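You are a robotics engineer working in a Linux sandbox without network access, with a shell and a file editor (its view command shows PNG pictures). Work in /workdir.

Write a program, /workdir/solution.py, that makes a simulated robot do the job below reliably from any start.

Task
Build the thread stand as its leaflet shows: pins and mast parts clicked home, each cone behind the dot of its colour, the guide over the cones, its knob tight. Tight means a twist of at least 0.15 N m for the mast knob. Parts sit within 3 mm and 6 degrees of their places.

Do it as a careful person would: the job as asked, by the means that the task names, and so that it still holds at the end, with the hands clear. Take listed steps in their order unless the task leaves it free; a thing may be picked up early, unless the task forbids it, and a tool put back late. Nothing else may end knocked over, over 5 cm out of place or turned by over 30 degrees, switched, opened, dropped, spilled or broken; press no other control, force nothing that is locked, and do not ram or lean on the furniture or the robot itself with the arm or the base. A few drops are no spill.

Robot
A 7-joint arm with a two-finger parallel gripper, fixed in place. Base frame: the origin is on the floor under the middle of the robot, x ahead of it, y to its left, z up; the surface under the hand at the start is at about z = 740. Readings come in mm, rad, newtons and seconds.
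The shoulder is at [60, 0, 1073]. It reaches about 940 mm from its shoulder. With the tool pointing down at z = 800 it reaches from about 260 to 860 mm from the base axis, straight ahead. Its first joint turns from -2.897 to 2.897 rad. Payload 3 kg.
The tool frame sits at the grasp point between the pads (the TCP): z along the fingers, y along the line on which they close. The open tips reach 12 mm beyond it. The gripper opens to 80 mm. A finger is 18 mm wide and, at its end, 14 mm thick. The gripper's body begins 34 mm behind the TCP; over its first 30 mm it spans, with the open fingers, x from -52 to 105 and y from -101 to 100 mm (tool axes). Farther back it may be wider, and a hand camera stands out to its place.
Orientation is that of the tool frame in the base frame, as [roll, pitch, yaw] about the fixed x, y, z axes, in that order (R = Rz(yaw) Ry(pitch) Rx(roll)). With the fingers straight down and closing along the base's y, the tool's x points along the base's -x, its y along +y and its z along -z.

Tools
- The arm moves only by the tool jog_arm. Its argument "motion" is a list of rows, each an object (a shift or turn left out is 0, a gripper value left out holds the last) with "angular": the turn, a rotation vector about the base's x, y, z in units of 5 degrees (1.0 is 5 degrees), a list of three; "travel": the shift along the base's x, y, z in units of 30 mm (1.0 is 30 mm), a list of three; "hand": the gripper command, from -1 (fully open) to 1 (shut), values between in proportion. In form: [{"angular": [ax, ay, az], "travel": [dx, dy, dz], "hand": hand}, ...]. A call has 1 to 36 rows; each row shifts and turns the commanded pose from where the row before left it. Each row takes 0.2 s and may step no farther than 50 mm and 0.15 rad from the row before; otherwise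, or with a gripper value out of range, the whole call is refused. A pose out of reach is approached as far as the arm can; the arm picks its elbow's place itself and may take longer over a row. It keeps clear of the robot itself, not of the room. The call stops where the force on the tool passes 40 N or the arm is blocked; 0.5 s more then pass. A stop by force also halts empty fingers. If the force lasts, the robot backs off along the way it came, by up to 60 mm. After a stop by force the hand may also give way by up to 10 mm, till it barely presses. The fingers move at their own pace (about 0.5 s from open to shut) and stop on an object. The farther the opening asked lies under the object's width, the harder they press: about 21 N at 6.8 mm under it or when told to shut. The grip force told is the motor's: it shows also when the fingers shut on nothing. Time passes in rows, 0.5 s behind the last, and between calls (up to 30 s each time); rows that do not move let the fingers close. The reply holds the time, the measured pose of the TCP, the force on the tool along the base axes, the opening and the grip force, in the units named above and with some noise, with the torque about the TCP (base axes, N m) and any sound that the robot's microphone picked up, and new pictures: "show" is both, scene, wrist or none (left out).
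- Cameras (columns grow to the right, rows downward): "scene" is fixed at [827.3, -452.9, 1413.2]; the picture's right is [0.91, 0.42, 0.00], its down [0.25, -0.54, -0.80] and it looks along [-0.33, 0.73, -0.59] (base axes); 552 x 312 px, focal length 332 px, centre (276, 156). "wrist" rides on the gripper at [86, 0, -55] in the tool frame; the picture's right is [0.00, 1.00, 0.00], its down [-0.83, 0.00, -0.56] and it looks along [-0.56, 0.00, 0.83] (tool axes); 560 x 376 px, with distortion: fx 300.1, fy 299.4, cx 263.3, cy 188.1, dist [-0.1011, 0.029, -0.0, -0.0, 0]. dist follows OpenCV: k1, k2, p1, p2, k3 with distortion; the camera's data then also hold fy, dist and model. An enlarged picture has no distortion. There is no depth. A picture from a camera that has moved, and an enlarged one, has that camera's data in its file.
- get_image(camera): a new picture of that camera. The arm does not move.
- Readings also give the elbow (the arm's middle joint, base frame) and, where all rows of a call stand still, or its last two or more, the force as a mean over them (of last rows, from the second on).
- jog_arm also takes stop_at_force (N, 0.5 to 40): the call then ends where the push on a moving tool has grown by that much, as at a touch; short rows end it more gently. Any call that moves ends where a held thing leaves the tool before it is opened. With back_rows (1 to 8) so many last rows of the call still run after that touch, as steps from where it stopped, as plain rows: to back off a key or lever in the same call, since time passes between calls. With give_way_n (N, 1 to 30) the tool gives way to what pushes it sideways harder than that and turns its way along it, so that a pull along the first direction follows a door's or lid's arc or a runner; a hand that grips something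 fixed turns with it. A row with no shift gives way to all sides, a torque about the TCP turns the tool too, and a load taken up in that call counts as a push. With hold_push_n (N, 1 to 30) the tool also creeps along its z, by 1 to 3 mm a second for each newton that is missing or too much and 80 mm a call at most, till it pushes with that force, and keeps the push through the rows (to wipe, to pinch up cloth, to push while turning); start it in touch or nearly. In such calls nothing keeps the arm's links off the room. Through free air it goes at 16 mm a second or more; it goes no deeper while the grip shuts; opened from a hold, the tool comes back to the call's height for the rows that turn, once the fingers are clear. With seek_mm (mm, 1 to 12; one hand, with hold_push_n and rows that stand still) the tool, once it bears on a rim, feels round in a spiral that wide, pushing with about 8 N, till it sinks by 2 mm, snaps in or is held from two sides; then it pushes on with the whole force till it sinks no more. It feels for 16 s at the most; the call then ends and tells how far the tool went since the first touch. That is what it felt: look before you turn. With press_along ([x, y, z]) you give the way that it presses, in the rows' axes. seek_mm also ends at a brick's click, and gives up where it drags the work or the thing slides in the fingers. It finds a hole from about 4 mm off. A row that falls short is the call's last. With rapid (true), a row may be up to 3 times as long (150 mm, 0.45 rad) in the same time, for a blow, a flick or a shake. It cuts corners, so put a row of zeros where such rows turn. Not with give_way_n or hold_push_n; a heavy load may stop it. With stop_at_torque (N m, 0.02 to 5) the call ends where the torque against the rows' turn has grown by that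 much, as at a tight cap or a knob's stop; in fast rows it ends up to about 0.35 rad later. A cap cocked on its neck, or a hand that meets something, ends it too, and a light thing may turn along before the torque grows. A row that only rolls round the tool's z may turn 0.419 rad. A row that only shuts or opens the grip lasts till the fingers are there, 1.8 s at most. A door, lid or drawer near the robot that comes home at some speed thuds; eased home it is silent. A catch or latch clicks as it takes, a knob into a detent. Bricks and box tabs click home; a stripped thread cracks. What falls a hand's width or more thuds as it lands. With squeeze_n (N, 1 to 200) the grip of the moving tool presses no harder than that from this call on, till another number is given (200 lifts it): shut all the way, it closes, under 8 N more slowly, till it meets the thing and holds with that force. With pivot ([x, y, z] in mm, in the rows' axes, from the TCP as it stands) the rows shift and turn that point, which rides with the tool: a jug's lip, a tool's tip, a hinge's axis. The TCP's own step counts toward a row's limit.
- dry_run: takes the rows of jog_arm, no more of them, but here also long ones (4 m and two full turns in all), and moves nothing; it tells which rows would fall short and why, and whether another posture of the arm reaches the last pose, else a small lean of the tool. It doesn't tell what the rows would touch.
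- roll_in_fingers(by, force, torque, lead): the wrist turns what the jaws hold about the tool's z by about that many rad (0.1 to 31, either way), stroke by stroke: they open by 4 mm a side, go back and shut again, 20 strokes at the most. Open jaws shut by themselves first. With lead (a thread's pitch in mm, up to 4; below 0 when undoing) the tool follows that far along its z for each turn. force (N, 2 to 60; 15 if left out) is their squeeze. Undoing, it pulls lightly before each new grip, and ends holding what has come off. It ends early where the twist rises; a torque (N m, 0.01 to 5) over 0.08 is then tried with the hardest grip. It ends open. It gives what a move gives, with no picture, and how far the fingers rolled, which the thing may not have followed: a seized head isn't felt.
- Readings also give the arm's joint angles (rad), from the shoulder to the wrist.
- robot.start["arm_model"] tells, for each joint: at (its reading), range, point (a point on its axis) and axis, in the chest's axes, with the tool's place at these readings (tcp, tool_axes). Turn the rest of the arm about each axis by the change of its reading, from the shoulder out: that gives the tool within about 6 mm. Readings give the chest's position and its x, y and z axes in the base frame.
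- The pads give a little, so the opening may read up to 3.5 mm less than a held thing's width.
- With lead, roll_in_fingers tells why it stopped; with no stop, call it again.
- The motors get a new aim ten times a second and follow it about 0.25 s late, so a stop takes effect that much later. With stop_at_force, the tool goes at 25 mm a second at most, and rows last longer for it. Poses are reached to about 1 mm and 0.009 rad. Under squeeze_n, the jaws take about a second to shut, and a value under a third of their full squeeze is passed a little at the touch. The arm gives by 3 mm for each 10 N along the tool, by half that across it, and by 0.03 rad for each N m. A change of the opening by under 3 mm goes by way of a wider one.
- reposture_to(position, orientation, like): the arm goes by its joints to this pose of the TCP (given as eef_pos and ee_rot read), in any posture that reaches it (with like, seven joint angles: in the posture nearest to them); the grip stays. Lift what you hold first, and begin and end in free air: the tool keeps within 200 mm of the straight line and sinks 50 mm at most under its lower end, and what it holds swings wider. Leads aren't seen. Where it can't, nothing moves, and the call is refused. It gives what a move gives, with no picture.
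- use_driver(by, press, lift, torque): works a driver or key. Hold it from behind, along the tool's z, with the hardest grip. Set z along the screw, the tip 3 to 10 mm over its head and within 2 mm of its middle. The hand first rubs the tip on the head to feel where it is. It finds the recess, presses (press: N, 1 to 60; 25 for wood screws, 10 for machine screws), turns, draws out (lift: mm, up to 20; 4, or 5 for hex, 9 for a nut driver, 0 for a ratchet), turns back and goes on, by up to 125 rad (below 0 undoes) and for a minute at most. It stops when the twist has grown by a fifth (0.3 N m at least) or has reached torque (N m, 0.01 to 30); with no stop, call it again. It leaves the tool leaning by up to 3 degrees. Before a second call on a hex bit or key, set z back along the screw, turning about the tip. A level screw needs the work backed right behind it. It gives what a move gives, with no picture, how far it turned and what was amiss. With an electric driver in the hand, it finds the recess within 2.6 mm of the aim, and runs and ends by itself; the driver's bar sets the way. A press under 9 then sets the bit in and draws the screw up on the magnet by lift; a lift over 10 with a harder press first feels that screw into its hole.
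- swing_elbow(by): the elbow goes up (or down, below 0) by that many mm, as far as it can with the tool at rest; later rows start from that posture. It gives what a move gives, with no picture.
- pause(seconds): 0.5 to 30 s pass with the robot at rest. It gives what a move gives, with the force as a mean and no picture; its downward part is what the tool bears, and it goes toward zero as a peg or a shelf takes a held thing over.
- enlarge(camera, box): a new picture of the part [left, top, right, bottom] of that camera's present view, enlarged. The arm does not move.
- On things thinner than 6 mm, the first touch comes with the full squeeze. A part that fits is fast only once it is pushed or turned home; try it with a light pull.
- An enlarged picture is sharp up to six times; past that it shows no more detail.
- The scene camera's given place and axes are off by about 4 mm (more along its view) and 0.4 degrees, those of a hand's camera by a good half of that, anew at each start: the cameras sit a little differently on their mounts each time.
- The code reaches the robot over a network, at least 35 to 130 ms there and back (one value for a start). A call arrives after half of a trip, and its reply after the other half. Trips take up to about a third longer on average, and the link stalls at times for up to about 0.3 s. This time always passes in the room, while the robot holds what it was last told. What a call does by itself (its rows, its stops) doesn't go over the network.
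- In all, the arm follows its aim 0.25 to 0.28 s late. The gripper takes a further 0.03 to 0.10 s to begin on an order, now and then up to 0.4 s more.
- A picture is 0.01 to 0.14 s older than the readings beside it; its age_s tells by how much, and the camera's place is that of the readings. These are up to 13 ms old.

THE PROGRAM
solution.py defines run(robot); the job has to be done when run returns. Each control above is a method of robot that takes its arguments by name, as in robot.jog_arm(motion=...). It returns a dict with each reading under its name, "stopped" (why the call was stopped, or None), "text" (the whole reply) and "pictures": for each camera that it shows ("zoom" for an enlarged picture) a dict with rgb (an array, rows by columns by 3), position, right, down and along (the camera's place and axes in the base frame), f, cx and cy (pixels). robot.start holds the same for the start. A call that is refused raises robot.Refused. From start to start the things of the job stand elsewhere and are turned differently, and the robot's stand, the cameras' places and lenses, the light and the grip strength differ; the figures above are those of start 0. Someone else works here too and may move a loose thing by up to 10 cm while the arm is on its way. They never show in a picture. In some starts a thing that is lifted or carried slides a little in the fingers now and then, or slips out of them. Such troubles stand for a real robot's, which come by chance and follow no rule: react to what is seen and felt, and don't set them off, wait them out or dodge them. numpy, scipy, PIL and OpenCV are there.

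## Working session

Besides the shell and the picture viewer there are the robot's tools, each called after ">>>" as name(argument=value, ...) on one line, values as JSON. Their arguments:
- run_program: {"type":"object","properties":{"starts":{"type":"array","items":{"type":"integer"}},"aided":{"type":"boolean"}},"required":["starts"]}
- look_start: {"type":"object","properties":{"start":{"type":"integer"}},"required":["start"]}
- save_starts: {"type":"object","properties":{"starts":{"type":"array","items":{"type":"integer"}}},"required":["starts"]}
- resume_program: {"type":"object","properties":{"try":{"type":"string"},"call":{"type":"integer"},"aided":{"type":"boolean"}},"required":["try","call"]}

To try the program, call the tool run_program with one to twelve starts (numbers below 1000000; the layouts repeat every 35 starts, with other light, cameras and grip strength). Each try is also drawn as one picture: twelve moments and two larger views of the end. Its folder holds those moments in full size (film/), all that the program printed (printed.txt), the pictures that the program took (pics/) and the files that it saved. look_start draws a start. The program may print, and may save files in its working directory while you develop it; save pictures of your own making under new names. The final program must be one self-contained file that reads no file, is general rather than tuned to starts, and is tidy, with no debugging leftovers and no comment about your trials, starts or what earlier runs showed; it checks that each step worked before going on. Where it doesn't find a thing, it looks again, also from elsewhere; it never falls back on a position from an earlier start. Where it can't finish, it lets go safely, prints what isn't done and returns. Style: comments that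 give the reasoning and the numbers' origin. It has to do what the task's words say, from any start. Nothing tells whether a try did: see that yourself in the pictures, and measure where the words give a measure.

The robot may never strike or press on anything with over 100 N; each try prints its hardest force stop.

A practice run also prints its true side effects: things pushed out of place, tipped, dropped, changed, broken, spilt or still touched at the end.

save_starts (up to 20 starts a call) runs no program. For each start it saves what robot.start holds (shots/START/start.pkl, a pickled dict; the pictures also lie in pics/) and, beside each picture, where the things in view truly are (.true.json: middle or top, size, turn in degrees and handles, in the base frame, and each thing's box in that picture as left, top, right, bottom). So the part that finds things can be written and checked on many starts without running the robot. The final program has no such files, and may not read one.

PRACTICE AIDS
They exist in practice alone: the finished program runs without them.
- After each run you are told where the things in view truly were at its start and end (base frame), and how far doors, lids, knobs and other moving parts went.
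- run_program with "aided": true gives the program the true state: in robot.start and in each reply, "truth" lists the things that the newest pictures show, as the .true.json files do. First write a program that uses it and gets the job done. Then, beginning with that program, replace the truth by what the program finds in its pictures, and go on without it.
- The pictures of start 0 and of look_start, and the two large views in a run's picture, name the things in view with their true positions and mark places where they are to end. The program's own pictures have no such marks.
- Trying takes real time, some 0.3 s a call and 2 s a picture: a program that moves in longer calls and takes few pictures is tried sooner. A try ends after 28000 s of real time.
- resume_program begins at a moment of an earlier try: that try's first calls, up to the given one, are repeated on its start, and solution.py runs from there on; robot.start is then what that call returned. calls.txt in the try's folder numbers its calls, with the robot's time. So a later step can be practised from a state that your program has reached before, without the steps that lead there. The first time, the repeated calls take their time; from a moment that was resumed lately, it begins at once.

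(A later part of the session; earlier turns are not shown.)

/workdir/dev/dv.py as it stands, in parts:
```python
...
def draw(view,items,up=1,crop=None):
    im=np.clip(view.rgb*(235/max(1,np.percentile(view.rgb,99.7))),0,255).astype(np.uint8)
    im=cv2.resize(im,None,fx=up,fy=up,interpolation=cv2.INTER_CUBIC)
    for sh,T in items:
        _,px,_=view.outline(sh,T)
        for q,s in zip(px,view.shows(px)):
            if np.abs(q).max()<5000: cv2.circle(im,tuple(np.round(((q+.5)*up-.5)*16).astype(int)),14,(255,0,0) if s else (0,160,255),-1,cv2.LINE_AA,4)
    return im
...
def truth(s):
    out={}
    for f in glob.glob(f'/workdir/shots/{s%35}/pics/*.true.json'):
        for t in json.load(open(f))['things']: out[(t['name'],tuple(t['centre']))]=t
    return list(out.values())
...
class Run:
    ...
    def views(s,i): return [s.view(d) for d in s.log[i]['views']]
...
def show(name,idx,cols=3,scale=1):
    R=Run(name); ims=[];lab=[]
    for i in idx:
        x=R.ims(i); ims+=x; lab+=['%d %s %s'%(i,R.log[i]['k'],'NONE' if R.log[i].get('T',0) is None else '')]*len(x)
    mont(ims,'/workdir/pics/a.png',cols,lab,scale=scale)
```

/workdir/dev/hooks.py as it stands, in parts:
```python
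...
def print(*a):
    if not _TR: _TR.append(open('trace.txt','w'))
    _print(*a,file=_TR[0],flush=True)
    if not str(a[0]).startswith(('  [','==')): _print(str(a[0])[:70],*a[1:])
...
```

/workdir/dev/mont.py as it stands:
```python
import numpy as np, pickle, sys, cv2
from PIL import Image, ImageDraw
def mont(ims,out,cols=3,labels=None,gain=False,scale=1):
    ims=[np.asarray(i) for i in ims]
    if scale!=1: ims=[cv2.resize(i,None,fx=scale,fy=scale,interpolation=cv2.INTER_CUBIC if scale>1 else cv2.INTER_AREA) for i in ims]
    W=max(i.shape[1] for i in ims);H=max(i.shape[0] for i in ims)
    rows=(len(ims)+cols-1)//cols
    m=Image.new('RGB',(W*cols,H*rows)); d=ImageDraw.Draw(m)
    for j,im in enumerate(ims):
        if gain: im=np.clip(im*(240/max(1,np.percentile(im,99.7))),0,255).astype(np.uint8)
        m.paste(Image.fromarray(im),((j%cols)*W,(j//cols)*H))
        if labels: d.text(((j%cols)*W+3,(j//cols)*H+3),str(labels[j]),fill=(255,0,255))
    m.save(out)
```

```bash
cd /workdir && cat src/j_bench.py src/k_job.py dev/hooks.py
```

```text
class Bench:
    """What is known of the things on the bench, and the looking that keeps it true."""

    def __init__(self, arm):
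        self.arm = arm
        self.plate = self.board = None
        self.frame = None             # the plate's pose as first found: x runs along the bench
        self.extent = [-410, 440]     # of the board and the loose parts along it
        self.floors = [block(pose(Z * BENCH), (-2000, -2000, -99), (2000, 2000, 0))]
        self.fixed, self.loose, self.built = [], [], []
        self.dots = []
        self.load = None    # what the fingers hold, in the tool frame

    def things(self, but=None):
        return [thing for thing in self.floors + self.fixed + self.loose + self.built if thing is not but]

    def bounds(self):
        """Walls may stand at the bench's ends: the hand goes no farther along it than the kit makes it."""
        places = [carry(np.linalg.inv(self.frame), thing.middle)[0] for thing in self.loose]
        self.extent = [min(places + self.extent), max(places + self.extent)]
        return [block(self.frame, (-2000, -900, -99), (self.extent[0] - 120, 900, 900)),
                block(self.frame, (self.extent[1] + 120, -900, -99), (2000, 900, 900))]

    def travel(self, goal, opening=None):
        way = route(self.arm.T, goal, hand_skin(max(self.arm.opening, opening or 0), self.load), self.things())
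        if way is None:
            raise Trouble("no free way")
        self.arm.move(*way, opening=opening)

    def go_see(self, points, distance, dip, apart=()):
        """Take the camera to where it sees the points well, along a line apart from the given ones."""
        arm, target = self.arm, points.mean(0)
        options = []
        for heading, steep in lattice(range(0, 360, 15), range(dip - 32, min(dip + 17, 90), 8)):
            T = arm.facing(target, heading, steep, distance)
            if reachable(T):
                eye = arm.camera(T).eye
                options.append((abs(steep - dip) + 0.06 * abs(wrist_roll(T) - wrist_roll(arm.T))
                                + 80 * hidden(points, eye, self.fixed + self.built + self.floors[2:]).mean()
                                + sum(max(0, 40 - angle(target - eye, line)) for line in apart), T))
        # The hand keeps over the tallest loose part, wherever that may have been put.
        cover = block(pose(Z * (BOARD_TOP + MAST.height)), (-2000, -2000, -99), (2000, 2000, 0))
        obstacles, skin = self.things() + self.bounds() + [cover], hand_skin(80)
        failures = 0
        for _, T in sorted(options, key=lambda option: option[0]):
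            if failures < 4 and room(T, skin, obstacles) > 5:
                try:
                    return self.travel(T, opening=80)
                except Trouble:
                    failures += 1
        raise Trouble("no place to look from")

    def look_at(self, thing, margin=14):
        return self.arm.look(around(thing.shape, thing.T, margin), self.things(but=thing))

    def find_plate(self):
        """Sweep the hand camera round, starting where the scene camera is aimed."""
        arm = self.arm
        scene = Camera(arm.robot.start["pictures"]["scene"], np.zeros(6))
        aim = bearing(scene.on_level(scene.size / 2, BENCH) - SHOULDER)
        arm.move(shifted(arm.T, Z * max(0, BENCH + 320 - arm.place[2])))
        for by, radius in [(by, radius) for radius in (570, 450, 660) for by in (0, -30, 30, -60, 60)]:
            T = arm.facing(SHOULDER * (1, 1, 0) + turn(Z, aim + by) @ X * radius + Z * PLATE_TOP, aim + by, 70, 410)
            if reachable(T):
                arm.move(T)
                view = arm.look()
                plate = find_plate(view)
                if plate is not None:
                    return plate, view
        raise Trouble("the base plate is not to be seen")

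    def overview(self, dip=80):
        """Wide pictures of the whole bench within reach."""
        views = []
        for x, y in ((-130, -90), (-370, -90), (-370, 130), (-130, 130), (130, 130), (390, 130), (390, -90), (130, -90)):
            try:
                self.go_see(carry(self.frame, [(x, y, -20)]), 400, dip)
                views.append(self.arm.look())
            except Trouble:
                continue
        return views

    def survey(self):
        """Find the plate, true the camera on it, then find everything else."""
        arm = self.arm
        T, first = self.find_plate()
        self.frame = T
        close = []
        for by, dip, distance in ((0, 88, 260), (55, 60, 300), (0, 48, 330), (-55, 60, 300)):
            goal = arm.facing(T[:3, 3], bearing(T[:3, 1]) + by, dip, distance)
            if reachable(goal, 5) and not arm.follow([goal]):
                close.append(arm.look(around(PLATE, T, 5)))
        # Until the leaflet is placed, the hand keeps above its height behind the plate.
        self.fixed = [block(T, (-900, 130, -99), (900, 900, 235))]
        views = [first] + self.overview()
        marks = carry(T, PLATE.creases[:, :3])
        arm.mount, T = calibrate(close + [view for view in views if view.shows(view.project(marks)).mean() > 0.8], T)
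        arm.white = colours(carry(T, lattice(np.arange(-120, 121, 20), [25], [0])), views)
        for view in views:
            view.remount(arm.mount)
            view.white = arm.white
        self.dots = [hue(carry(T, lattice(x + np.arange(-3, 4), [DOT_ROW], [0])), views) for x in PIN_PLACES]
        self.plate, self.board = Thing(PLATE, T), Thing(BOARD, find_board(T, views))
        self.floors += [self.board, self.plate]
        # The leaflet's stand fills the room under its slanted face.
        self.fixed = [block(find_leaflet(T, views), LEAFLET.low, LEAFLET.high + 90 * Y, 8.0)]
        self.take_stock(views, self.spots(), [part for part in PARTS if part.paint])
        self.stock_racks(views)
        if any(self.missing(part) for part in PARTS):
            self.take_stock(views + self.overview(dip=64), self.spots(), PARTS)

    def stock_racks(self, views):
        """Steel is faint from afar, but its racks aren't. Each slot gets a close look before it is emptied."""
        for rack, part in ((PIN_RACK, PIN), (MAST_RACK, EXTENSION)):
            T = find_rack(rack, self.board.T, views, [self.plate] + self.fixed)
            if T is not None:
                self.fixed.append(Thing(rack, T, 1.0))
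                for foot in (T @ pose(X * slot) for slot in rack.slots):
                    there = [thing for thing in self.loose if thing.distance(foot[:3, 3] + 50 * Z) < 3]
                    if there and there[0].shape is MAST:
                        there[0].T = shifted(foot, 3 * Z)   # it hangs on its shoulder
                    elif not there and self.missing(part):
                        self.loose.append(Thing(part, foot, 2.0))

    def spots(self, centre=None, radius=0.0):
        spots = carry(self.frame, lattice(np.arange(-570, 601, 30.0), np.arange(-220, 350, 30.0), [0]))
        return spots if centre is None else spots[np.linalg.norm((spots - centre)[:, :2], axis=1) < radius]

    def missing(self, part):
        return part.count - sum(thing.shape is part for thing in self.loose + self.built)

    def take_stock(self, views, spots, parts, toppled=False):
        """Add the parts that are missing from the books and show in these views."""
        for part in parts:
            for thing in discover(part, views, spots, self.floors, self.things(), self.missing(part), toppled):
                self.loose.append(thing)
                if part is CONE:
                    thing.hue = hue(carry(thing.T, part.core), views)

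    def look_around(self, centre, parts, toppled=False):
        """Look at a stretch of bench from three sides, for parts that are missing."""
        centre = np.r_[centre[:2], BOARD_TOP + 30]
        views = []
        for dip in (80, 56, 56):
            self.go_see(centre[None], 310, dip, [centre - view.eye for view in views])
            views.append(self.arm.look())
        self.take_stock(views, self.spots(centre, 190), parts)
        if toppled:
            self.take_stock(views, self.spots(centre, 190), parts, toppled)

    def hunt(self, part, last_seen):
        """Look for a part that has gone: near where it was, then all over the bench."""
        if last_seen is not None:
            self.look_around(last_seen, [part], toppled=True)
        if self.missing(part):
            views = self.overview(dip=72)
            for toppled in (False, True):
                self.take_stock(views, self.spots(), [part], toppled)


class Job:
    """Takes the parts one by one and seats them."""

    def __init__(self, robot):
        self.arm = Arm(robot)
        self.bench = Bench(self.arm)
        self.last_seen = None   # where to look first for a part that has gone
        self.avoid = []         # grasps that have failed on the present part

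    def plan(self, thing, seat):
        bench = self.bench
        others = [other for other in bench.things(but=thing) + bench.bounds() if other not in bench.floors[:2]]
        return plan_grasp(thing, seat, bench.floors, others, wrist_roll(self.arm.T), self.avoid)

    def confirm(self, thing, views):
        """Bring a loose part's pose up to date; strike it from the books if it isn't there any more."""
        T, quality = locate(thing, views[-1:], self.bench.floors)
        if quality < CONVINCING:
            self.bench.loose.remove(thing)
            raise Trouble(f"the {thing.shape.name} is not where it was")
        thing.T = T
        if len(views) > 1:
            # The earlier view fixes the range, unless the part was moved in between.
            T, quality = locate(thing, views, self.bench.floors, span=2)
            if quality > CONVINCING and np.linalg.norm(T[:3, 3] - thing.T[:3, 3]) < 3:
                thing.T = T

    def fetch(self, thing, seat, plan):
        """Look at the part from two sides, take it and lift it clear."""
        arm, bench, part = self.arm, self.bench, thing.shape
        self.last_seen = thing.middle
        bench.go_see(carry(thing.T, part.core), 270, 64, [thing.middle - arm.camera(backed(plan[0])).eye])
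        views = [bench.look_at(thing)]
        for _ in range(4):
            self.confirm(thing, views)
            plan = self.plan(thing, seat)
            if plan is None:
                raise Trouble(f"the {part.name} can't be taken where it is")
            T, opening = plan
            if len(views) > 1 and np.linalg.norm(backed(T)[:3, 3] - arm.place) < 12 \
                    and abs(wrist_roll(T) - wrist_roll(arm.T)) < 20:
                break
            bench.travel(backed(T), opening)
            views = [views[0], bench.look_at(thing)]
        else:
            raise Trouble(f"the {part.name} gives no steady picture")
        self.avoid.append(T)
        arm.move(backed(T, 32), opening=opening, step=12)
        arm.settle(backed(T, 32), 1.0)
        if arm.follow([T], step=8, stop_at_force=8):
            if np.linalg.norm(arm.place - T[:3, 3]) > 3:
                arm.move(backed(T), step=15)
                raise Trouble(f"the fingers met something at the {part.name}")
            T = shifted(T, 2 * Z)   # the tips have touched the ground
        arm.settle(T)
        load = Thing(part, np.linalg.inv(arm.T) @ thing.T)
        load.hue = thing.hue
        arm.grip(0)
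        if abs(arm.opening - part.width) > 4:
            arm.grip(opening)
            arm.move(backed(T), step=15)
            raise Trouble(f"the fingers missed the {part.name}")
        bench.loose.remove(thing)
        bench.load = load
        # Out of a rack, which is 21 deep, the way is along the part.
        arm.move(shifted(arm.T, 40 * (thing.T[:3, 2] if thing.T[2, 2] > 0.99 else Z)), step=10)
        self.check_hold()

    def check_hold(self, *views):
        """See how the part sits in the fingers by now."""
        arm, load = self.arm, self.bench.load
        view = arm.look(around(load.shape, arm.T @ load.T, 12))
        T = held(load, arm.T, [view, *views])
        if T is not None:
            load.T = T
        elif abs(arm.opening - load.shape.width) > 4:
            raise Trouble(f"the {load.shape.name} has left the fingers")

    def line_up(self, seat, gaps):
        """Bring the load over its seat, looking at both at each gap; give the tool pose for letting go."""
        arm, bench, load = self.arm, self.bench, self.bench.load
        plan = plan_release(load, seat, bench.things() + bench.bounds(), wrist_roll(arm.T))
        if plan is None:
            raise Trouble(f"the {load.shape.name} can't be seated the way it is held")
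        end = np.linalg.inv(seat.T) @ plan[1] @ load.T

        def tool(gap=None):
            place = end if gap is None else pose(Z * (seat.depth + gap), end[:3, :3])
            return seat.T @ place @ np.linalg.inv(load.T)

        bench.travel(tool(gaps[0]))
        for gap in gaps:
            arm.settle(tool(gap), 1.5, load.T[:3, 3])
            mouth = carry(seat.T, lattice((-16, 16), (-16, 16), seat.depth + np.array([-22, gap + 10])))
            view = arm.look(mouth, bench.things(but=seat.on))
            self.check_hold(view)
            view.screen.append(Thing(load.shape, arm.T @ load.T))
            T, quality = refine(seat.on.shape, seat.on.T, [view], (0.5, 0.5, 0.05, 0.01, 0.01, 0.01),
                                reach=(1.5, 1, 0.7, 0.5))
            if quality > 0.45 and np.linalg.norm(T[:3, 3] - seat.on.T[:3, 3]) < 2:
                seat.on.T = T
        arm.settle(tool(4), 0.4 if seat.push else 0.7, load.T[:3, 3])
        return tool()

    def above(self, seat):
        """How far the load's foot is above its final height."""
        return (self.arm.T @ self.bench.load.T)[2, 3] - seat.T[2, 3]

    def slide_on(self, seat):
        """Lower a part over its pin, as far as the hand has room."""
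        arm = self.arm
        end = shifted(self.line_up(seat, [25]), 1.5 * Z)
        if arm.follow([end], step=8, stop_at_force=10) and arm.place[2] > end[2, 3] + 8:
            raise Trouble("it doesn't go over its pin")

    def push_in(self, seat, feel):
        """Touch lightly; only a part that has gone in is pushed home."""
        arm, part = self.arm, self.bench.load.shape
        self.line_up(seat, [25, 6])
        snapped = arm.press(4)
        if self.above(seat) > seat.depth - 4 and feel:
            snapped = arm.press(8, rows=36, seek_mm=4)
        if self.above(seat) > seat.depth - 4:
            raise Trouble("it stands on the rim")
        snapped = arm.press(seat.push) or snapped
        if part is GUIDE:
            if self.above(seat) > 3 and feel:
                arm.press(8, rows=36, seek_mm=2)
            if self.above(seat) > 3:
                raise Trouble("it doesn't go over the square")
        elif not snapped:
            snapped = arm.press(seat.push + 6)
            if not snapped:
                raise Trouble("it didn't click")

    def screw_on(self, seat):
        """Set the knob on its stud and turn it until the twist is well over the 0.15 N m asked for."""
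        arm = self.arm
        self.line_up(seat, [25, 6])
        arm.press(4)
        if abs(self.above(seat) - seat.depth) > 3.5:
            raise Trouble("it missed its stud")
        self.bench.load = None
        for _ in range(8):
            # The stud is 5 thick, an M5 with a pitch of 0.8.
            reply = arm.note(arm.robot.roll_in_fingers(by=31, force=20, torque=0.25, lead=0.8))
            if "torque asked for" in (reply["stopped"] or ""):
                return
            if reply["stopped"]:
                raise Trouble(reply["stopped"])
        raise Trouble("it doesn't get tight")

    def let_go(self, part, clear):
        """Open just enough and rise until the fingertips are over that height."""
        arm = self.arm
        self.bench.load = None
        arm.grip(part.width + 10)
        arm.move(shifted(arm.T, Z * max(10, clear + 30 - arm.place[2])), step=15)

    def seated(self, thing):
        """Whether the pictures show the part in its place; a second look is from elsewhere."""
        bench, lines = self.bench, []
        for _ in range(3):
            view = bench.look_at(thing)
            T, quality = locate(thing, [view], span=4)
            if quality > CONVINCING and np.linalg.norm(T[:3, 3] - thing.T[:3, 3]) < 5:
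                return True
            lines.append(thing.middle - view.eye)
            if len(lines) < 3:
                bench.go_see(carry(thing.T, thing.shape.core), 270, 48, lines)
        return False

    def choose(self, part, seat, colour):
        """A loose part of that kind that can be taken, and how."""
        bench = self.bench
        for again in (False, True):
            if again:
                bench.hunt(part, self.last_seen)
            things = [thing for thing in bench.loose
                      if thing.shape is part and (colour is None or abs(wrap(thing.hue - colour)) < 28)]
            for thing in sorted(things, key=lambda thing: np.linalg.norm(thing.middle - SHOULDER)):
                plan = self.plan(thing, seat)
                if plan:
                    return thing, plan
        raise Trouble(f"no {part.name} found that can be taken")

    def recover(self, part):
        """After trouble: rise, and find out whether the part is still in the fingers."""
        arm, bench = self.arm, self.bench
        arm.at_rest = False
        arm.rest()
        if bench.load is not None and abs(arm.opening - part.width) > 4:
            bench.load, self.last_seen = None, arm.place
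        if bench.load is None:
            arm.grip(part.width + 10)
        arm.follow([shifted(arm.T, 35 * Z)], step=10)
        if bench.load is None and bench.missing(part):
            bench.hunt(part, self.last_seen)

    def fit(self, part, seat, colour=None):
        """Get a part of that kind onto the seat; give it as built."""
        bench = self.bench
        self.avoid, tries = [], 0
        for _ in range(7):
            try:
                if bench.load is None:
                    thing, plan = self.choose(part, seat, colour)
                    self.fetch(thing, seat, plan)
                tries += 1
                if part is KNOB:
                    self.screw_on(seat)
                elif seat.push:
                    self.push_in(seat, feel=tries > 1)
                else:
                    self.slide_on(seat)
                thing = Thing(part, seat.T, 0.5)
                self.last_seen = thing.middle
                self.let_go(part, seat.T[2, 3] + max(part.height, seat.depth))
                bench.built.append(thing)
                if self.seated(thing):
                    return thing
                bench.built.remove(thing)
                raise Trouble("it doesn't show in its place")
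            except Trouble as trouble:
                print(f"{part.name}: {trouble}")
                self.recover(part)
        raise Trouble(f"the {part.name} could not be seated")

    def build(self):
        """The leaflet's steps in its order. The depths were measured by touch and in pictures."""
        bench = self.bench
        bench.survey()
        pins = [self.fit(PIN, Seat(bench.plate, (x, 0, -17.3), 17.3, push=14)) for x in PIN_PLACES]
        for pin in pins:
            self.fit(HOLDER, Seat(pin, 17.3 * Z, 105.7, fall=66))
        for pin, colour in zip(pins, bench.dots):
            self.fit(CONE, Seat(pin, 21.5 * Z, 101.5, fall=27), colour)
        for pin in pins:
            self.fit(CAP, Seat(pin, 96.5 * Z, 26.5, fall=3))
        mast = self.fit(MAST, Seat(bench.plate, (0, MAST_ROW, -18), 18, push=16))
        extension = self.fit(EXTENSION, Seat(mast, 114 * Z, 20, push=16))
        self.fit(GUIDE, Seat(extension, 94.3 * Z, 19.7, push=6))
        self.fit(KNOB, Seat(extension, 108.3 * Z, 5.7, push=4))


def run(robot):
    job = Job(robot)
    try:
        job.build()
        print("The thread stand is built.")
    except Trouble as trouble:
        print("Not done:", trouble)
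# ---- development logging ----
import pickle, time as _time, traceback
_print=print; _TR=[]
def print(*a):
    if not _TR: _TR.append(open('trace.txt','w'))
    _print(*a,file=_TR[0],flush=True)
    if not str(a[0]).startswith(('  [','==')): _print(str(a[0])[:70],*a[1:])
_LOG=[]; _PICS={}; _JOB=[None]
np.set_printoptions(precision=1,suppress=True,linewidth=200)
def _pv(v):
    k=id(v.picture)
    if k not in _PICS:
        p=dict(v.picture); p['rgb']=cv2.imencode('.png',np.ascontiguousarray(v.rgb))[1]
        _PICS[k]=(len(_PICS),p,cv2.imencode('.png',v.clear)[1],v.picture)
    return dict(pic=_PICS[k][0],eye=v.eye,axes=v.axes,white=v.white,screen=[_pt(t) for t in v.screen])
def _name(sh):
    for n in 'PIN HOLDER CONE CAP MAST EXTENSION GUIDE KNOB PLATE BOARD LEAFLET PIN_RACK MAST_RACK'.split():
        if globals()[n] is sh: return n
    return sh.boxes[0]
def _pt(t): return (_name(t.shape),t.T.copy(),t.doubt,t.hue)
def _say(*a): print('  [%d %.0fs]'%(_N[0],_JOB[0].arm.reply['time']),*a)
def _rel(p): return carry(np.linalg.inv(_JOB[0].bench.frame),p)
_TRUTH=[]
def _true(shape,middle):
    if not _TRUTH: return None
    key={'pin':'pin','cone holder':'holder','cone':'thread cone','cap':'cap','black mast':'black mast','mast extension':'extension','guide':'guide','knob':'knob'}[shape.name]
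    c=[t for n,tr in _TRUTH[-2:][::-1] if n>=_N[0]-1 for t in tr if key in t['name']]
    if not c: return None
    t=min(c,key=lambda t:round(np.linalg.norm(t['centre']-middle)/3))
    return t if np.linalg.norm(t['centre']-middle)<40 else None
_N=[0]; _Q=[0]
_refine=refine
def refine(shape,T,views,slack,**k):
    r=_refine(shape,T,views,slack,**k); _Q.append(r[1])
    if slack[2]==0.05:
        _LOG.append(dict(k='target',n=_N[0],shape=_name(shape),T0=T.copy(),T=r[0],q=r[1],views=[_pv(v) for v in views]))
        _say('target',len(_LOG)-1,_name(shape),r[0][:3,3]-T[:3,3],'q%.2f'%r[1])
    return r
_locate=locate
_QUIET=[0]
def locate(thing,views,*a,**k):
    T,q=_locate(thing,views,*a,**k)
    if _QUIET[0]: _QUIET.append(q); return T,q
    _LOG.append(dict(k='locate',n=_N[0],shape=_name(thing.shape),T0=thing.T.copy(),T=T,q=q,views=[_pv(v) for v in views]))
    _say('locate',len(_LOG)-1,_name(thing.shape),len(views),'q%.2f'%q,_rel(T[:3,3]),'d',T[:3,3]-thing.T[:3,3],'tilt %.1f'%angle(T[:3,2],Z),*_vs(thing.shape,T,np.eye(3)))
    return T,q
def _vs(shape,T,R):
    m=carry(T,shape.middle); t=_true(shape,m); _LOG[-1]['true']=t
    return () if t is None else ('TRUE',(t['centre']-m)@R,t['tilt'])
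_held=held
def held(load,tool,views):
    _Q[:]=[0]; T=_held(load,tool,views)
    _LOG.append(dict(k='held',n=_N[0],shape=_name(load.shape),T0=load.T.copy(),T=T,tool=tool.copy(),q=list(_Q),views=[_pv(v) for v in views]))
    _say('held',len(_LOG)-1,'q%d/%d'%(100*_Q[1],100*max(_Q)),*(('NONE',) if T is None else ('foot',T[:3,3],'d',T[:3,3]-load.T[:3,3],'turn %.1f'%angle(T[:3,2],load.T[:3,2]))),'w%.1f'%_JOB[0].arm.opening,*_vs(load.shape,tool@(load.T if T is None else T),tool[:3,:3]))
    return T
_discover=discover
def discover(part,views,spots,floors,known,count,toppled=False):
    t=_time.time(); kn=[_pt(x) for x in known]; _QUIET[:]=[1]; r=_discover(part,views,spots,floors,known,count,toppled); qs=sorted(_QUIET[1:])[::-1][:count+3]; _QUIET[:]=[0]
    if count>0:
        _LOG.append(dict(k='discover',n=_N[0],shape=_name(part),views=[_pv(v) for v in views],spots=spots,floors=[_pt(x) for x in floors],known=kn,count=count,toppled=toppled,found=[_pt(x) for x in r]))
        _say('discover',len(_LOG)-1,part.name,toppled,'%d/%d'%(len(r),count),[(*_rel(x.middle).round().astype(int).tolist(),round(angle(x.T[:3,2],Z))) for x in r],[round(100*q) for q in qs],'%.0fs'%(_time.time()-t))
    return r
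_plan_grasp=plan_grasp
def plan_grasp(thing,seat,floors,others,roll,avoid=()):
    t=_time.time(); r=_plan_grasp(thing,seat,floors,others,roll,avoid)
    _LOG.append(dict(k='plan',n=_N[0],thing=_pt(thing),seat=(_pt(seat.on),seat.offset,seat.depth,seat.push,seat.fall),floors=[_pt(x) for x in floors],others=[_pt(x) for x in others],roll=roll,r=r))
    _say('plan',len(_LOG)-1,thing.shape.name,*(('NONE',) if not r else ('roll %.0f tilt %.0f pitch %.0f open %.0f'%(wrist_roll(r[0]),angle(r[0][:3,2],-Z),angle(r[0][:3,2],-thing.T[:3,2]),r[1]),)),'%.1fs'%(_time.time()-t))
    return r
_press=Arm.press
def _p(self,force,**k):
    r=_press(self,force,**k); L=_JOB[0].bench.load
    _say('press',force,k,'snap' if r else '','foot',_rel((self.T@L.T)[:3,3]),'F',np.array(self.reply['wrist_force']),self.reply['stopped'] or '')
    return r
Arm.press=_p
class _Robot:
    def __init__(s,r): s._r=r; s.start=r.start; s.Refused=r.Refused
    def __getattr__(s,n):
        f=getattr(s._r,n)
        def g(**k):
            r=f(**k); _N[0]+=1
            t=r.get('text','')
            if r.get('truth') and n in ('enlarge','get_image'): _TRUTH.append((_N[0],r['truth']))
            if r.get('stopped') or 'heard' in t:
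                _say('!',n,r.get('stopped'),t[t.find('heard'):][:60].split('\n')[0] if 'heard' in t else '','at',np.array(r.get('eef_pos',[])),'F',np.array(r.get('wrist_force',[])),'w',r.get('grip_width'))
            return r
        return g
_init=Job.__init__
def _i(self,robot): _init(self,robot); _JOB[0]=self
Job.__init__=_i
_fit=Job.fit
def _f(self,part,seat,colour=None):
    print('==',part.name,colour if colour is None else round(colour),'cpu %.0f'%_time.process_time()); r=_fit(self,part,seat,colour)
    if STOP_AFTER and len(self.bench.built)>=STOP_AFTER: raise Trouble('dev stop')
    return r
Job.fit=_f
STOP_AFTER=0
_run=run
def run(robot):
    try: _run(_Robot(robot))
    except Exception: print('CRASH',traceback.format_exc())
    j=_JOB[0]
    pickle.dump(dict(truth=_TRUTH,frame=j.bench.frame,log=_LOG,pics={i:(p,c) for i,p,c,_ in _PICS.values()},mount=j.arm.mount,plate=j.bench.plate and j.bench.plate.T,things=[_pt(t) for t in j.bench.things()]),open('log.pkl','wb'))
```

```bash
cd /workdir && cat dev/dv.py dev/sub.py dev/build.py; cat /tmp/h.py; ls; ls runs 2>/dev/null | tail -30
```

```text
import sys,pickle,glob,json,time; sys.path.insert(0,'/workdir/dev')
import os
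os.system("rm -f /workdir/pics/a.png")
from mont import mont
for f in sorted(glob.glob('/workdir/src/[a-y]*.py')): exec(compile(open(f).read(),f,'exec'))
np.set_printoptions(precision=2,suppress=True,linewidth=170)
def uv(u,v,z): return np.array([(u+v)*.70711,(v-u)*.70711,z])
def touv(p): return np.round([(p[0]-p[1])*.70711,(p[0]+p[1])*.70711,p[2]],2)
def toolpose(r): return pose(r['eef_pos'],Rotation.from_euler('xyz',r['ee_rot']).as_matrix())
def draw(view,items,up=1,crop=None):
    im=np.clip(view.rgb*(235/max(1,np.percentile(view.rgb,99.7))),0,255).astype(np.uint8)
    im=cv2.resize(im,None,fx=up,fy=up,interpolation=cv2.INTER_CUBIC)
    for sh,T in items:
        _,px,_=view.outline(sh,T)
        for q,s in zip(px,view.shows(px)):
            if np.abs(q).max()<5000: cv2.circle(im,tuple(np.round(((q+.5)*up-.5)*16).astype(int)),14,(255,0,0) if s else (0,160,255),-1,cv2.LINE_AA,4)
    return im
def load(run):
    L=pickle.load(open(f'/workdir/runs/{run}/log.pkl','rb'))
    return L,{t:[View(p,L['mount'],T,o) for tag,p,T,o in L['log'] if tag==t] for t in ('first','cal','survey')}
STARTS=(2,4,5,7,9,10,11,13,15,16,17,19)
def truth(s):
    out={}
    for f in glob.glob(f'/workdir/shots/{s%35}/pics/*.true.json'):
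        for t in json.load(open(f))['things']: out[(t['name'],tuple(t['centre']))]=t
    return list(out.values())
def prep(s,run='011'):
    L,V=load(f'{run}_start{s}'); P=L['plate']
    extra=[v for v in V['survey']+V['first'] if v.shows(v.project(carry(P,PLATE.creases[:,:3]))).mean()>.8]
    m,P=calibrate(V['cal']+extra,P)
    views=V['survey']+V['first']
    white=colours(carry(P,lattice(np.arange(-120,121,20),[25],[0])),views)
    for v in views+V['cal']: v.remount(m); v.white=white
    return P,views,V['cal']
def ut(t):
    n,T,d,h=t; th=Thing(globals()[n] if isinstance(n,str) else Shape(boxes=[n],edged=False),T,d); th.hue=h; return th
class Run:
    def __init__(s,name):
        s.__dict__.update(pickle.load(open(glob.glob(f'/workdir/runs/{name}/log.pkl')[0],'rb')))
    def view(s,d):
        p,c=s.pics[d['pic']]; p=dict(p); p['rgb']=cv2.imdecode(p['rgb'],1)
        v=View(p,np.zeros(6)); v.eye,v.axes,v.white=d['eye'],d['axes'],d['white']; v.clear=cv2.imdecode(c,0); v.screen=[ut(t) for t in d['screen']]
        return v
    def views(s,i): return [s.view(d) for d in s.log[i]['views']]
    def ims(s,i,up=1):
        e=s.log[i]; sh=globals()[e['shape']]
        if e['k']=='discover': return [draw(v,[(sh,t[1]) for t in e['found']],up) for v in s.views(i)]
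        T=e['T'] if e['T'] is not None else e['T0']
        if e['k']=='held': T=e['tool']@T
        return [draw(v,[(sh,T)],up) for v in s.views(i)]
def show(name,idx,cols=3,scale=1):
    R=Run(name); ims=[];lab=[]
    for i in idx:
        x=R.ims(i); ims+=x; lab+=['%d %s %s'%(i,R.log[i]['k'],'NONE' if R.log[i].get('T',0) is None else '')]*len(x)
    mont(ims,'/workdir/pics/a.png',cols,lab,scale=scale)
def sub(f,a,b):
    f='/workdir/src/'+f if '/' not in f else f
    s=open(f).read(); assert s.count(a)==1,(f,a,s.count(a)); open(f,'w').write(s.replace(a,b))
def cut(f,a,b,new):
    f='/workdir/src/'+f if '/' not in f else f
    s=open(f).read(); i=s.index(a); j=s.index(b,i+1) if b else len(s); open(f,'w').write(s[:i]+new+s[j:])
import glob,sys
src=''.join(open(f).read() for f in sorted(glob.glob('/workdir/src/[a-y]*.py')))
head=open('/workdir/src/0_head.txt').read() if glob.glob('/workdir/src/0_head.txt') else ''
for extra in sys.argv[1:]: src+='\n\n'+open(extra).read()
open('/workdir/solution.py','w').write(head+src.rstrip()+'\n')
exec(open('/workdir/dev/dv.py').read())
for d in sorted(glob.glob('/workdir/runs/'+sys.argv[1])):
    name=d.split('/')[-1]; R=Run(name); n=0
    for i,e in enumerate(R.log):
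        if e['k']!='held': continue
        n+=1; sh=globals()[e['shape']]
        if e['T'] is None: print(name,i,e['shape'],'NONE',np.round(e['q'][1:],2)); continue
        dg=carry(e['T'],sh.grip)-carry(e['T0'],sh.grip); df=e['T'][:3,3]-e['T0'][:3,3]; a=angle(e['T'][:3,2],e['T0'][:3,2])
        if np.linalg.norm(dg)>2 or np.linalg.norm(df)>2.5 or a>3: print(name,i,e['shape'],'grip',dg.round(1),'foot',df.round(1),'turn %.1f'%a,np.round(e['q'][1:],2))
    print(name,n)
dev
pics
runs
shots
solution.py
src
start0
010_start11
010_start15
010_start16
010_start17
010_start2
010_start4
010_start5
010_start53
010_start7
010_start9
011_start10
011_start11
011_start13
011_start15
011_start16
011_start17
011_start19
011_start2
011_start4
011_start5
011_start7
011_start9
012_start1
012_start2
012_start7
013_start1
013_start4
013_start5
013_start7
013_start9
```

```bash
cd /workdir && export OMP_NUM_THREADS=1 && cat > /tmp/a.py <<'E'
exec(open('/workdir/dev/dv.py').read())
R=Run('013_start4')
for i in range(34,46):
    e=R.log[i]; print(i,e['k'],e.get('shape'),np.round(e.get('q',0),2))
show('013_start4',[39],2)
E
python3 /tmp/a.py; sed -n 1,70p runs/013_start4/trace.txt | cut -c1-170
```

```text
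34 locate PIN 0.83
35 plan None 0
36 held PIN [0.   0.83 0.67 0.82]
37 held PIN [0.   0.73 0.82 0.82]
38 target PLATE 0.75
39 held PIN [0.   0.82 0.78 0.78]
40 target PLATE 0.58
41 held PIN [0.   0.81 0.77 0.8 ]
42 target PLATE 0.66
43 held PIN [0.   0.82 0.78 0.79]
44 target PLATE 0.6
45 held PIN [0.   0.76 0.77 0.81]
  [40 46s] discover 0 guide False 1/1 [(0, -130, -17, 0)] [81, 81, 81, 71] 46s
  [40 46s] discover 1 cone False 4/4 [(-325, -23, 15, 0), (-325, 62, 15, 0), (-216, 67, 15, 0), (-235, -23, 15, 0)] [85, 81, 75, 70, 31, 28, 22] 5s
  [40 46s] discover 2 black mast False 1/1 [(240, 10, 47, 0)] [67, 30, 30, 27] 3s
  [40 46s] discover 3 cone holder False 4/4 [(357, -206, -10, 15), (464, 112, -16, 4), (306, 253, -15, 2), (377, -3, -7, 2)] [66, 65, 63, 61, 35, 29, 27] 8s
  [40 46s] discover 4 cap False 4/4 [(-369, -203, -21, 23), (-102, 117, -21, 23), (-293, -120, -17, 1), (-302, 139, -26, 0)] [81, 78, 74, 73, 73, 55, 42] 16s
  [40 46s] discover 5 knob False 1/1 [(-156, -113, -14, 7)] [62, 36, 34, 27] 4s
== pin None cpu 41
  [40 46s] plan 6 pin roll 106 tilt 0 pitch 0 open 23 0.6s
  [43 82s] locate 7 PIN 1 q0.75 [200.5  75.8 -23.7] d [ 0.9  0.3 -0.1] tilt 0.2
  [43 82s] plan 8 pin roll 31 tilt 0 pitch 0 open 23 0.2s
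  [46 85s] locate 9 PIN 1 q0.74 [199.8  76.1 -23.7] d [-0.3  0.7  0. ] tilt 0.3
  [46 85s] locate 10 PIN 2 q0.74 [199.8  74.5 -22.8] d [-1.1 -1.1  0.9] tilt 0.1
  [46 85s] plan 11 pin roll 35 tilt 0 pitch 0 open 23 0.2s
  [56 96s] held 12 [73. 59. 53.] foot [ -1.6  -0.5 111.4] d [-2.1 -0.5  0.7] turn 0.9 w8.5
  [62 101s] held 13 [73. 73. 69.] foot [ -1.7   0.3 111.4] d [-0.1  0.8 -0.1] turn 0.1 w8.5
  [62 101s] target 14 PLATE [-0.2  0.3  0. ] q0.78
  [66 104s] held 15 [66. 59. 59.] foot [ -1.6   0.1 111.7] d [ 0.1 -0.1  0.3] turn 0.1 w8.5
  [66 104s] target 16 PLATE [ 0.2 -0.1  0. ] q0.69
  [73 113s] press 4 {}  foot [-99.2   0.5  -7.2] F [0.4 0.9 0.7] 
  [74 113s] ! jog_arm None heard: snap at [420.  309.7 866.3] F [-1.4 -1.2 13. ] w 8.5
  [74 115s] press 14 {} snap foot [-99.6   1.8 -17.6] F [-1.4 -1.2 13. ] 
  [78 119s] locate 17 PIN 1 q0.64 [-99.9   1.7 -17.4] d [ 0.6  1.8 -0.1] tilt 0.3
== pin None cpu 43
  [78 119s] plan 18 pin roll 35 tilt 0 pitch 0 open 23 0.2s
  [81 125s] locate 19 PIN 1 q0.75 [250.8  75.1 -23.7] d [ 0.4 -0.5 -0.1] tilt 0.3
  [81 125s] plan 20 pin roll 5 tilt 0 pitch 0 open 23 0.3s
  [84 130s] locate 21 PIN 1 q0.78 [250.5  76.5 -23.8] d [ 0.8  1.2 -0.1] tilt 0.4
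  [84 130s] locate 22 PIN 2 q0.78 [249.9  75.3 -23.1] d [-1.2 -0.4  0.7] tilt 0.1
  [84 130s] plan 23 pin roll 1 tilt 0 pitch 0 open 23 0.2s
  [94 141s] held 24 [77. 43. 65.] foot [ -0.5  -0.6 110.7] d [-0.3 -0.3  0.4] turn 0.1 w8.6
  [98 144s] held 25 [78. 66. 70.] foot [ -0.5  -0.2 110.9] d [-0.   0.4  0.2] turn 0.1 w8.6
  [98 144s] target 26 PLATE [-0.1 -0.1  0. ] q0.66
  [102 147s] held 27 [72. 64. 68.] foot [ -0.1  -0.2 111.3] d [0.4 0.1 0.4] turn 0.2 w8.6
  [102 147s] target 28 PLATE [-0.2 -0.2 -0. ] q0.61
  [112 158s] press 4 {}  foot [-32.9   0.6  -6.6] F [-0.1  0.7  2.8] 
  [113 158s] ! jog_arm None heard: snap at [465.9 262.7 865.9] F [-1.3 -0.3 13.4] w 8.6
  [113 161s] press 14 {} snap foot [-32.6   1.6 -17.6] F [-1.3 -0.3 13.4] 
  [117 165s] locate 29 PIN 1 q0.75 [-32.5   2.7 -17.5] d [ 2.3  1.5 -0.2] tilt 0.5
== pin None cpu 45
  [117 165s] plan 30 pin roll -7 tilt 0 pitch 0 open 23 0.2s
  [120 170s] locate 31 PIN 1 q0.80 [299.6  76.3 -23.6] d [0.1 0.8 0. ] tilt 0.2
  [120 170s] plan 32 pin roll 128 tilt 0 pitch 0 open 23 0.2s
  [123 173s] locate 33 PIN 1 q0.82 [298.6  75.7 -23.7] d [-1.1  0.3 -0.1] tilt 0.4
  [123 173s] locate 34 PIN 2 q0.83 [300.6  75.7 -22.7] d [ 1.4 -1.4  1. ] tilt 0.0
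  [123 173s] plan 35 pin roll 131 tilt 0 pitch 0 open 23 0.2s
  [131 182s] held 36 [83. 67. 82.] foot [ -2.1   0.6 111.2] d [-1.   0.5  1. ] turn 0.4 w8.6
  [137 187s] held 37 [73. 82. 82.] foot [ -8.4   0.3 113. ] d [-6.3 -0.3  1.8] turn 1.4 w8.6
  [137 187s] target 38 PLATE [0.5 0.3 0. ] q0.75
  [141 190s] held 39 [82. 78. 78.] foot [ -7.8   0.5 112.9] d [ 0.7  0.2 -0.1] turn 0.3 w8.6
  [141 190s] target 40 PLATE [ 0.1 -0.  -0. ] q0.58
  [151 202s] press 4 {}  foot [32.2 -0.4 -0.6] F [-0.6  0.1  3.3] 
pin: it stands on the rim
  [157 206s] held 41 [81. 77. 80.] foot [ -7.8   0.6 112.6] d [-0.   0.1 -0.3] turn 0.1 w8.6
  [157 206s] target 42 PLATE [-0.2 -0.  -0. ] q0.66
  [161 208s] held 43 [82. 78. 79.] foot [ -7.1   0.7 112.9] d [0.7 0.  0.3] turn 0.4 w8.6
  [161 208s] target 44 PLATE [0.2 0.1 0. ] q0.60
  [164 214s] press 4 {}  foot [33.4  0.3 -0.7] F [ 0.2 -0.1  3. ] 
  [165 231s] press 8 {'rows': 36, 'seek_mm': 4}  foot [33.5  0.7 -2.4] F [ 1.2 -0.3  6.9] 
pin: it stands on the rim
  [171 235s] held 45 [76. 77. 81.] foot [ -7.2   0.1 113.4] d [-0.1 -0.6  0.5] turn 0.3 w8.6
  [171 235s] target 46 PLATE [-0.1 -0.1 -0. ] q0.65
  [175 237s] held 47 [77. 78. 78.] foot [ -7.4   0.3 114. ] d [-0.2  0.2  0.6] turn 0.1 w8.6
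  [175 237s] target 48 PLATE [ 0.1  0.  -0. ] q0.71
  [178 242s] press 4 {}  foot [33.3  0.  -3.7] F [ 0.  -0.5  3.1] 
  [179 260s] press 8 {'rows': 36, 'seek_mm': 4}  foot [31.7  0.8 -5.2] F [0.3 0.2 7. ] 
  [180 262s] press 14 {}  foot [32.3  1.5 -5.4] F [-1.3 -0.5 12.2] 
  [181 265s] press 20 {}  foot [32.9  2.3 -5.8] F [-1.5 -1.4 20.5] 
pin: it didn't click
  [187 269s] held 49 [78. 48. 38.] foot [ -6.9   1.2 114.4] d [0.5 0.9 0.4] turn 0.5 w8.6
  [187 269s] target 50 PLATE [-0.2  0.1  0. ] q0.73
```

View /workdir/pics/a.png

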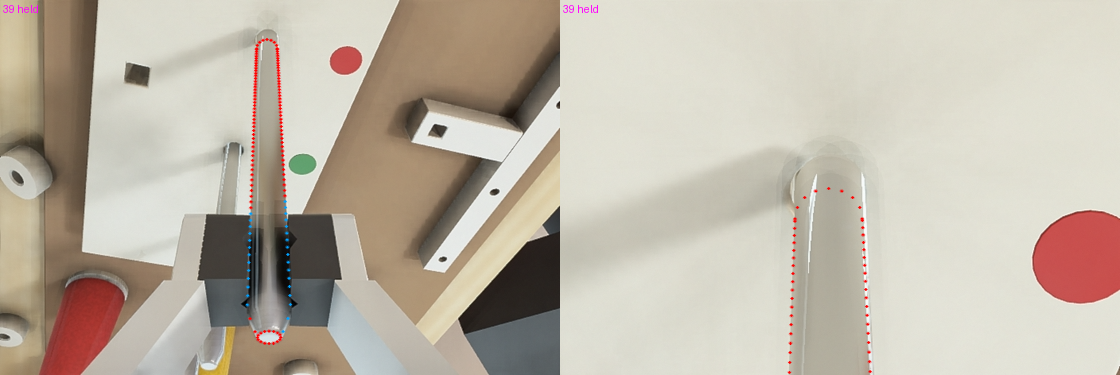

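```bash
cd /workdir && export OMP_NUM_THREADS=1 && grep -n -A40 "== knob" runs/013_start5/trace.txt | cut -c1-170 | head -60; cat > /tmp/a.py <<'E'
exec(open('/workdir/dev/dv.py').read())
R=Run('013_start5')
idx=[i for i,e in enumerate(R.log) if e['k']=='locate' and e['shape']=='KNOB']
print(idx)
ims=[]
for i in idx[:3]:
    ims+=[draw(v,[]) for v in R.views(i)][:1]+R.ims(i)[:1]
mont(ims[:4],'/workdir/pics/a.png',2,['']*4)
print([t for t in truth(5) if 'knob' in t['name']])
E
python3 /tmp/a.py
```

```text
276:== knob None cpu 134
277-  [713 916s] plan 231 knob roll 20 tilt 7 pitch 0 open 37 0.2s
278-  [716 921s] locate 232 KNOB 1 q0.57 [-155.1 -113.2  -23. ] d [ 0.2 -0.2  0.2] tilt 9.5
279-  [716 921s] plan 233 knob roll -85 tilt 10 pitch 0 open 37 0.2s
280-  [719 923s] locate 234 KNOB 1 q0.59 [-156.5 -113.   -23.7] d [-0.9  1.1 -0.8] tilt 5.5
281-  [719 923s] locate 235 KNOB 2 q0.57 [-155.4 -113.1  -24.9] d [ 0.8 -0.8 -1.2] tilt 2.9
282-  [719 923s] plan 236 knob roll -83 tilt 3 pitch 0 open 37 0.2s
283-  [733 938s] held 237 [13. 40. 40.] foot [-10.8  -0.   18.2] d [-10.7  -0.3   1.8] turn 32.4 w22.7
284-  [737 943s] held 238 [44. 39. 74.] foot [-5.3 -0.5 18.9] d [ 5.5 -0.5  0.7] turn 36.5 w22.7
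285-  [737 943s] target 239 EXTENSION [-1.   0.5 -0. ] q0.73
286-  [741 946s] held 240 [74. 36. 73.] foot [-5.2 -0.3 18.4] d [ 0.1  0.2 -0.5] turn 0.2 w22.7
287-  [741 946s] target 241 EXTENSION [ 1.1 -0.7 -0. ] q0.70
288-  [744 950s] press 4 {}  foot [ -0.4  54.  206.5] F [-0.6 -1.   1.6] 
289-knob: it missed its stud
290-  [750 955s] held 242 [74. 75. 75.] foot [-5.  -0.7 18.4] d [ 0.2 -0.4 -0. ] turn 0.2 w22.7
291-  [750 955s] target 243 EXTENSION [ 0.1 -0.3  0. ] q0.65
292-  [754 957s] held 244 [73. 72. 74.] foot [-5.2 -0.5 18.3] d [-0.2  0.2 -0.1] turn 0.1 w22.7
293-  [754 957s] target 245 EXTENSION [-1.8  1.3 -0. ] q0.54
294-  [764 968s] press 4 {}  foot [ -1.7  53.9 206.7] F [ 0.1 -0.2  2.7] 
295-  [765 968s] ! roll_in_fingers the grip shut on nothing heard: thud at [520.8 281.4 993.4] F [-0.2 -0.2  0.2] w 3.9
296-  [766 985s] ! roll_in_fingers the grip shut on nothing  at [520.9 281.8 994.6] F [-0.1  0.4  0.4] w 0.0
297-  [767 986s] ! roll_in_fingers the jaws are shut, and hold nothing  at [520.9 281.8 994.8] F [ 0.1 -0.8  1.6] w 0.0
298-  [768 988s] ! roll_in_fingers the jaws are shut, and hold nothing  at [520.9 281.8 994.8] F [-1.2 -0.1  0.6] w 0.0
299-  [769 990s] ! roll_in_fingers the jaws are shut, and hold nothing  at [520.9 281.8 994.8] F [ 0.   0.  -0.3] w 0.0
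300-  [770 992s] ! roll_in_fingers the jaws are shut, and hold nothing  at [520.9 281.8 994.8] F [-0.8  0.4 -0.2] w 0.0
301-  [771 994s] ! roll_in_fingers the jaws are shut, and hold nothing  at [520.9 281.8 994.8] F [-0.2 -0.9 -0.9] w 0.0
302-  [772 996s] ! roll_in_fingers the jaws are shut, and hold nothing  at [520.9 281.8 994.8] F [ 0.2 -0.4  0.3] w 0.0
303-knob: it doesn't get tight
304-  [784 1016s] discover 246 knob False 0/1 [] [35, 28, 25, 25] 1s
305-  [784 1016s] discover 247 knob True 1/1 [(-271, -240, -20, 84)] [45, 44, 44, 43] 2s
306-  [784 1016s] plan 248 knob NONE 0.0s
307-  [793 1031s] plan 249 knob NONE 0.0s
308-knob: no knob found that can be taken
309-  [796 1034s] plan 250 knob NONE 0.0s
310-  [805 1049s] plan 251 knob NONE 0.0s
311-knob: no knob found that can be taken
312-  [808 1053s] plan 252 knob NONE 0.0s
313-  [817 1070s] plan 253 knob NONE 0.0s
314-knob: no knob found that can be taken
315-  [820 1073s] plan 254 knob NONE 0.0s
316-  [829 1085s] plan 255 knob NONE 0.0s
[232, 234, 235]
[]
```

View /workdir/pics/a.png

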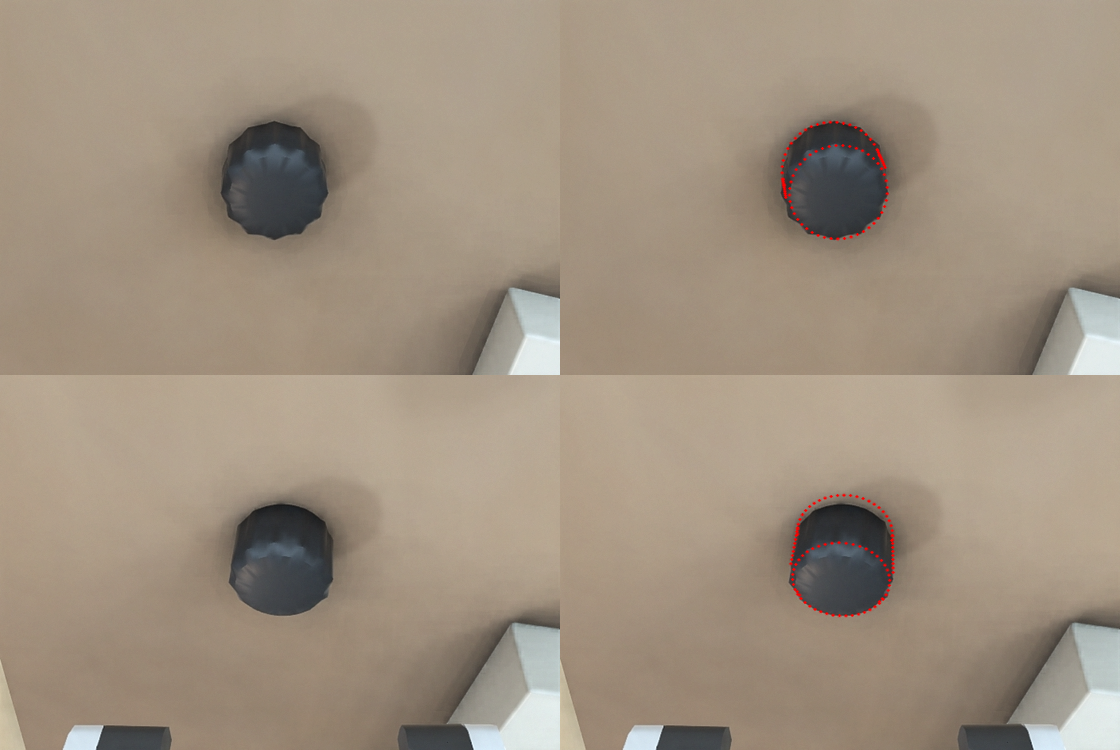

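```bash
cd /workdir && export OMP_NUM_THREADS=1 && cat > /tmp/a.py <<'E'
exec(open('/workdir/dev/dv.py').read())
seen={}
for s in range(20):
    try:
        for t in truth(s): seen.setdefault(t['name'],t)
    except Exception as e: print(s,e)
for n,t in seen.items(): print(n,{k:v for k,v in t.items() if k not in('name','box')})
R=Run('013_start5')
ims=[]
for i in (237,238,240):
    ims+=[draw(v,[]) for v in R.views(i)][:1]+R.ims(i)[:1]
mont(ims,'/workdir/pics/a.png',2,['']*6)
E
python3 /tmp/a.py
```

```text
cone holder {'centre': [754.0, 13.0, 757.0], 'size': [50.0, 48.0, 34.0], 'yaw': 28.0, 'tilt': 0, 'foot_top_z': [740.0, 774.0]}
yellow thread cone {'centre': [307.0, 530.0, 786.0], 'size': [46.0, 46.0, 75.0], 'yaw': -45.0, 'tilt': 0, 'foot_top_z': [749.0, 824.0]}
spool cap {'centre': [420.0, 671.0, 746.0], 'size': [32.0, 30.0, 12.0], 'yaw': 133.0, 'tilt': 0, 'foot_top_z': [740.0, 752.0]}
green thread cone {'centre': [303.0, 654.0, 786.0], 'size': [46.0, 46.0, 75.0], 'yaw': -45.0, 'tilt': 0, 'foot_top_z': [749.0, 824.0]}
red thread cone {'centre': [367.0, 590.0, 786.0], 'size': [46.0, 46.0, 75.0], 'yaw': -45.0, 'tilt': 0, 'foot_top_z': [749.0, 824.0]}
blue thread cone {'centre': [260.0, 582.0, 786.0], 'size': [46.0, 46.0, 75.0], 'yaw': 168.0, 'tilt': 0, 'foot_top_z': [749.0, 824.0]}
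thread guide {'centre': [369.0, 244.0, 756.0], 'size': [224.0, 73.0, 14.0], 'yaw': 143.0, 'tilt': 0, 'foot_top_z': [749.0, 763.0]}
spool pin {'centre': [684.0, 292.0, 810.0], 'size': [9.0, 9.0, 123.0], 'yaw': -45.0, 'tilt': 0, 'foot_top_z': [749.0, 872.0]}
black mast {'centre': [666.0, 218.0, 819.0], 'size': [17.0, 17.0, 134.0], 'yaw': -45.0, 'tilt': 0, 'foot_top_z': [752.0, 886.0]}
```

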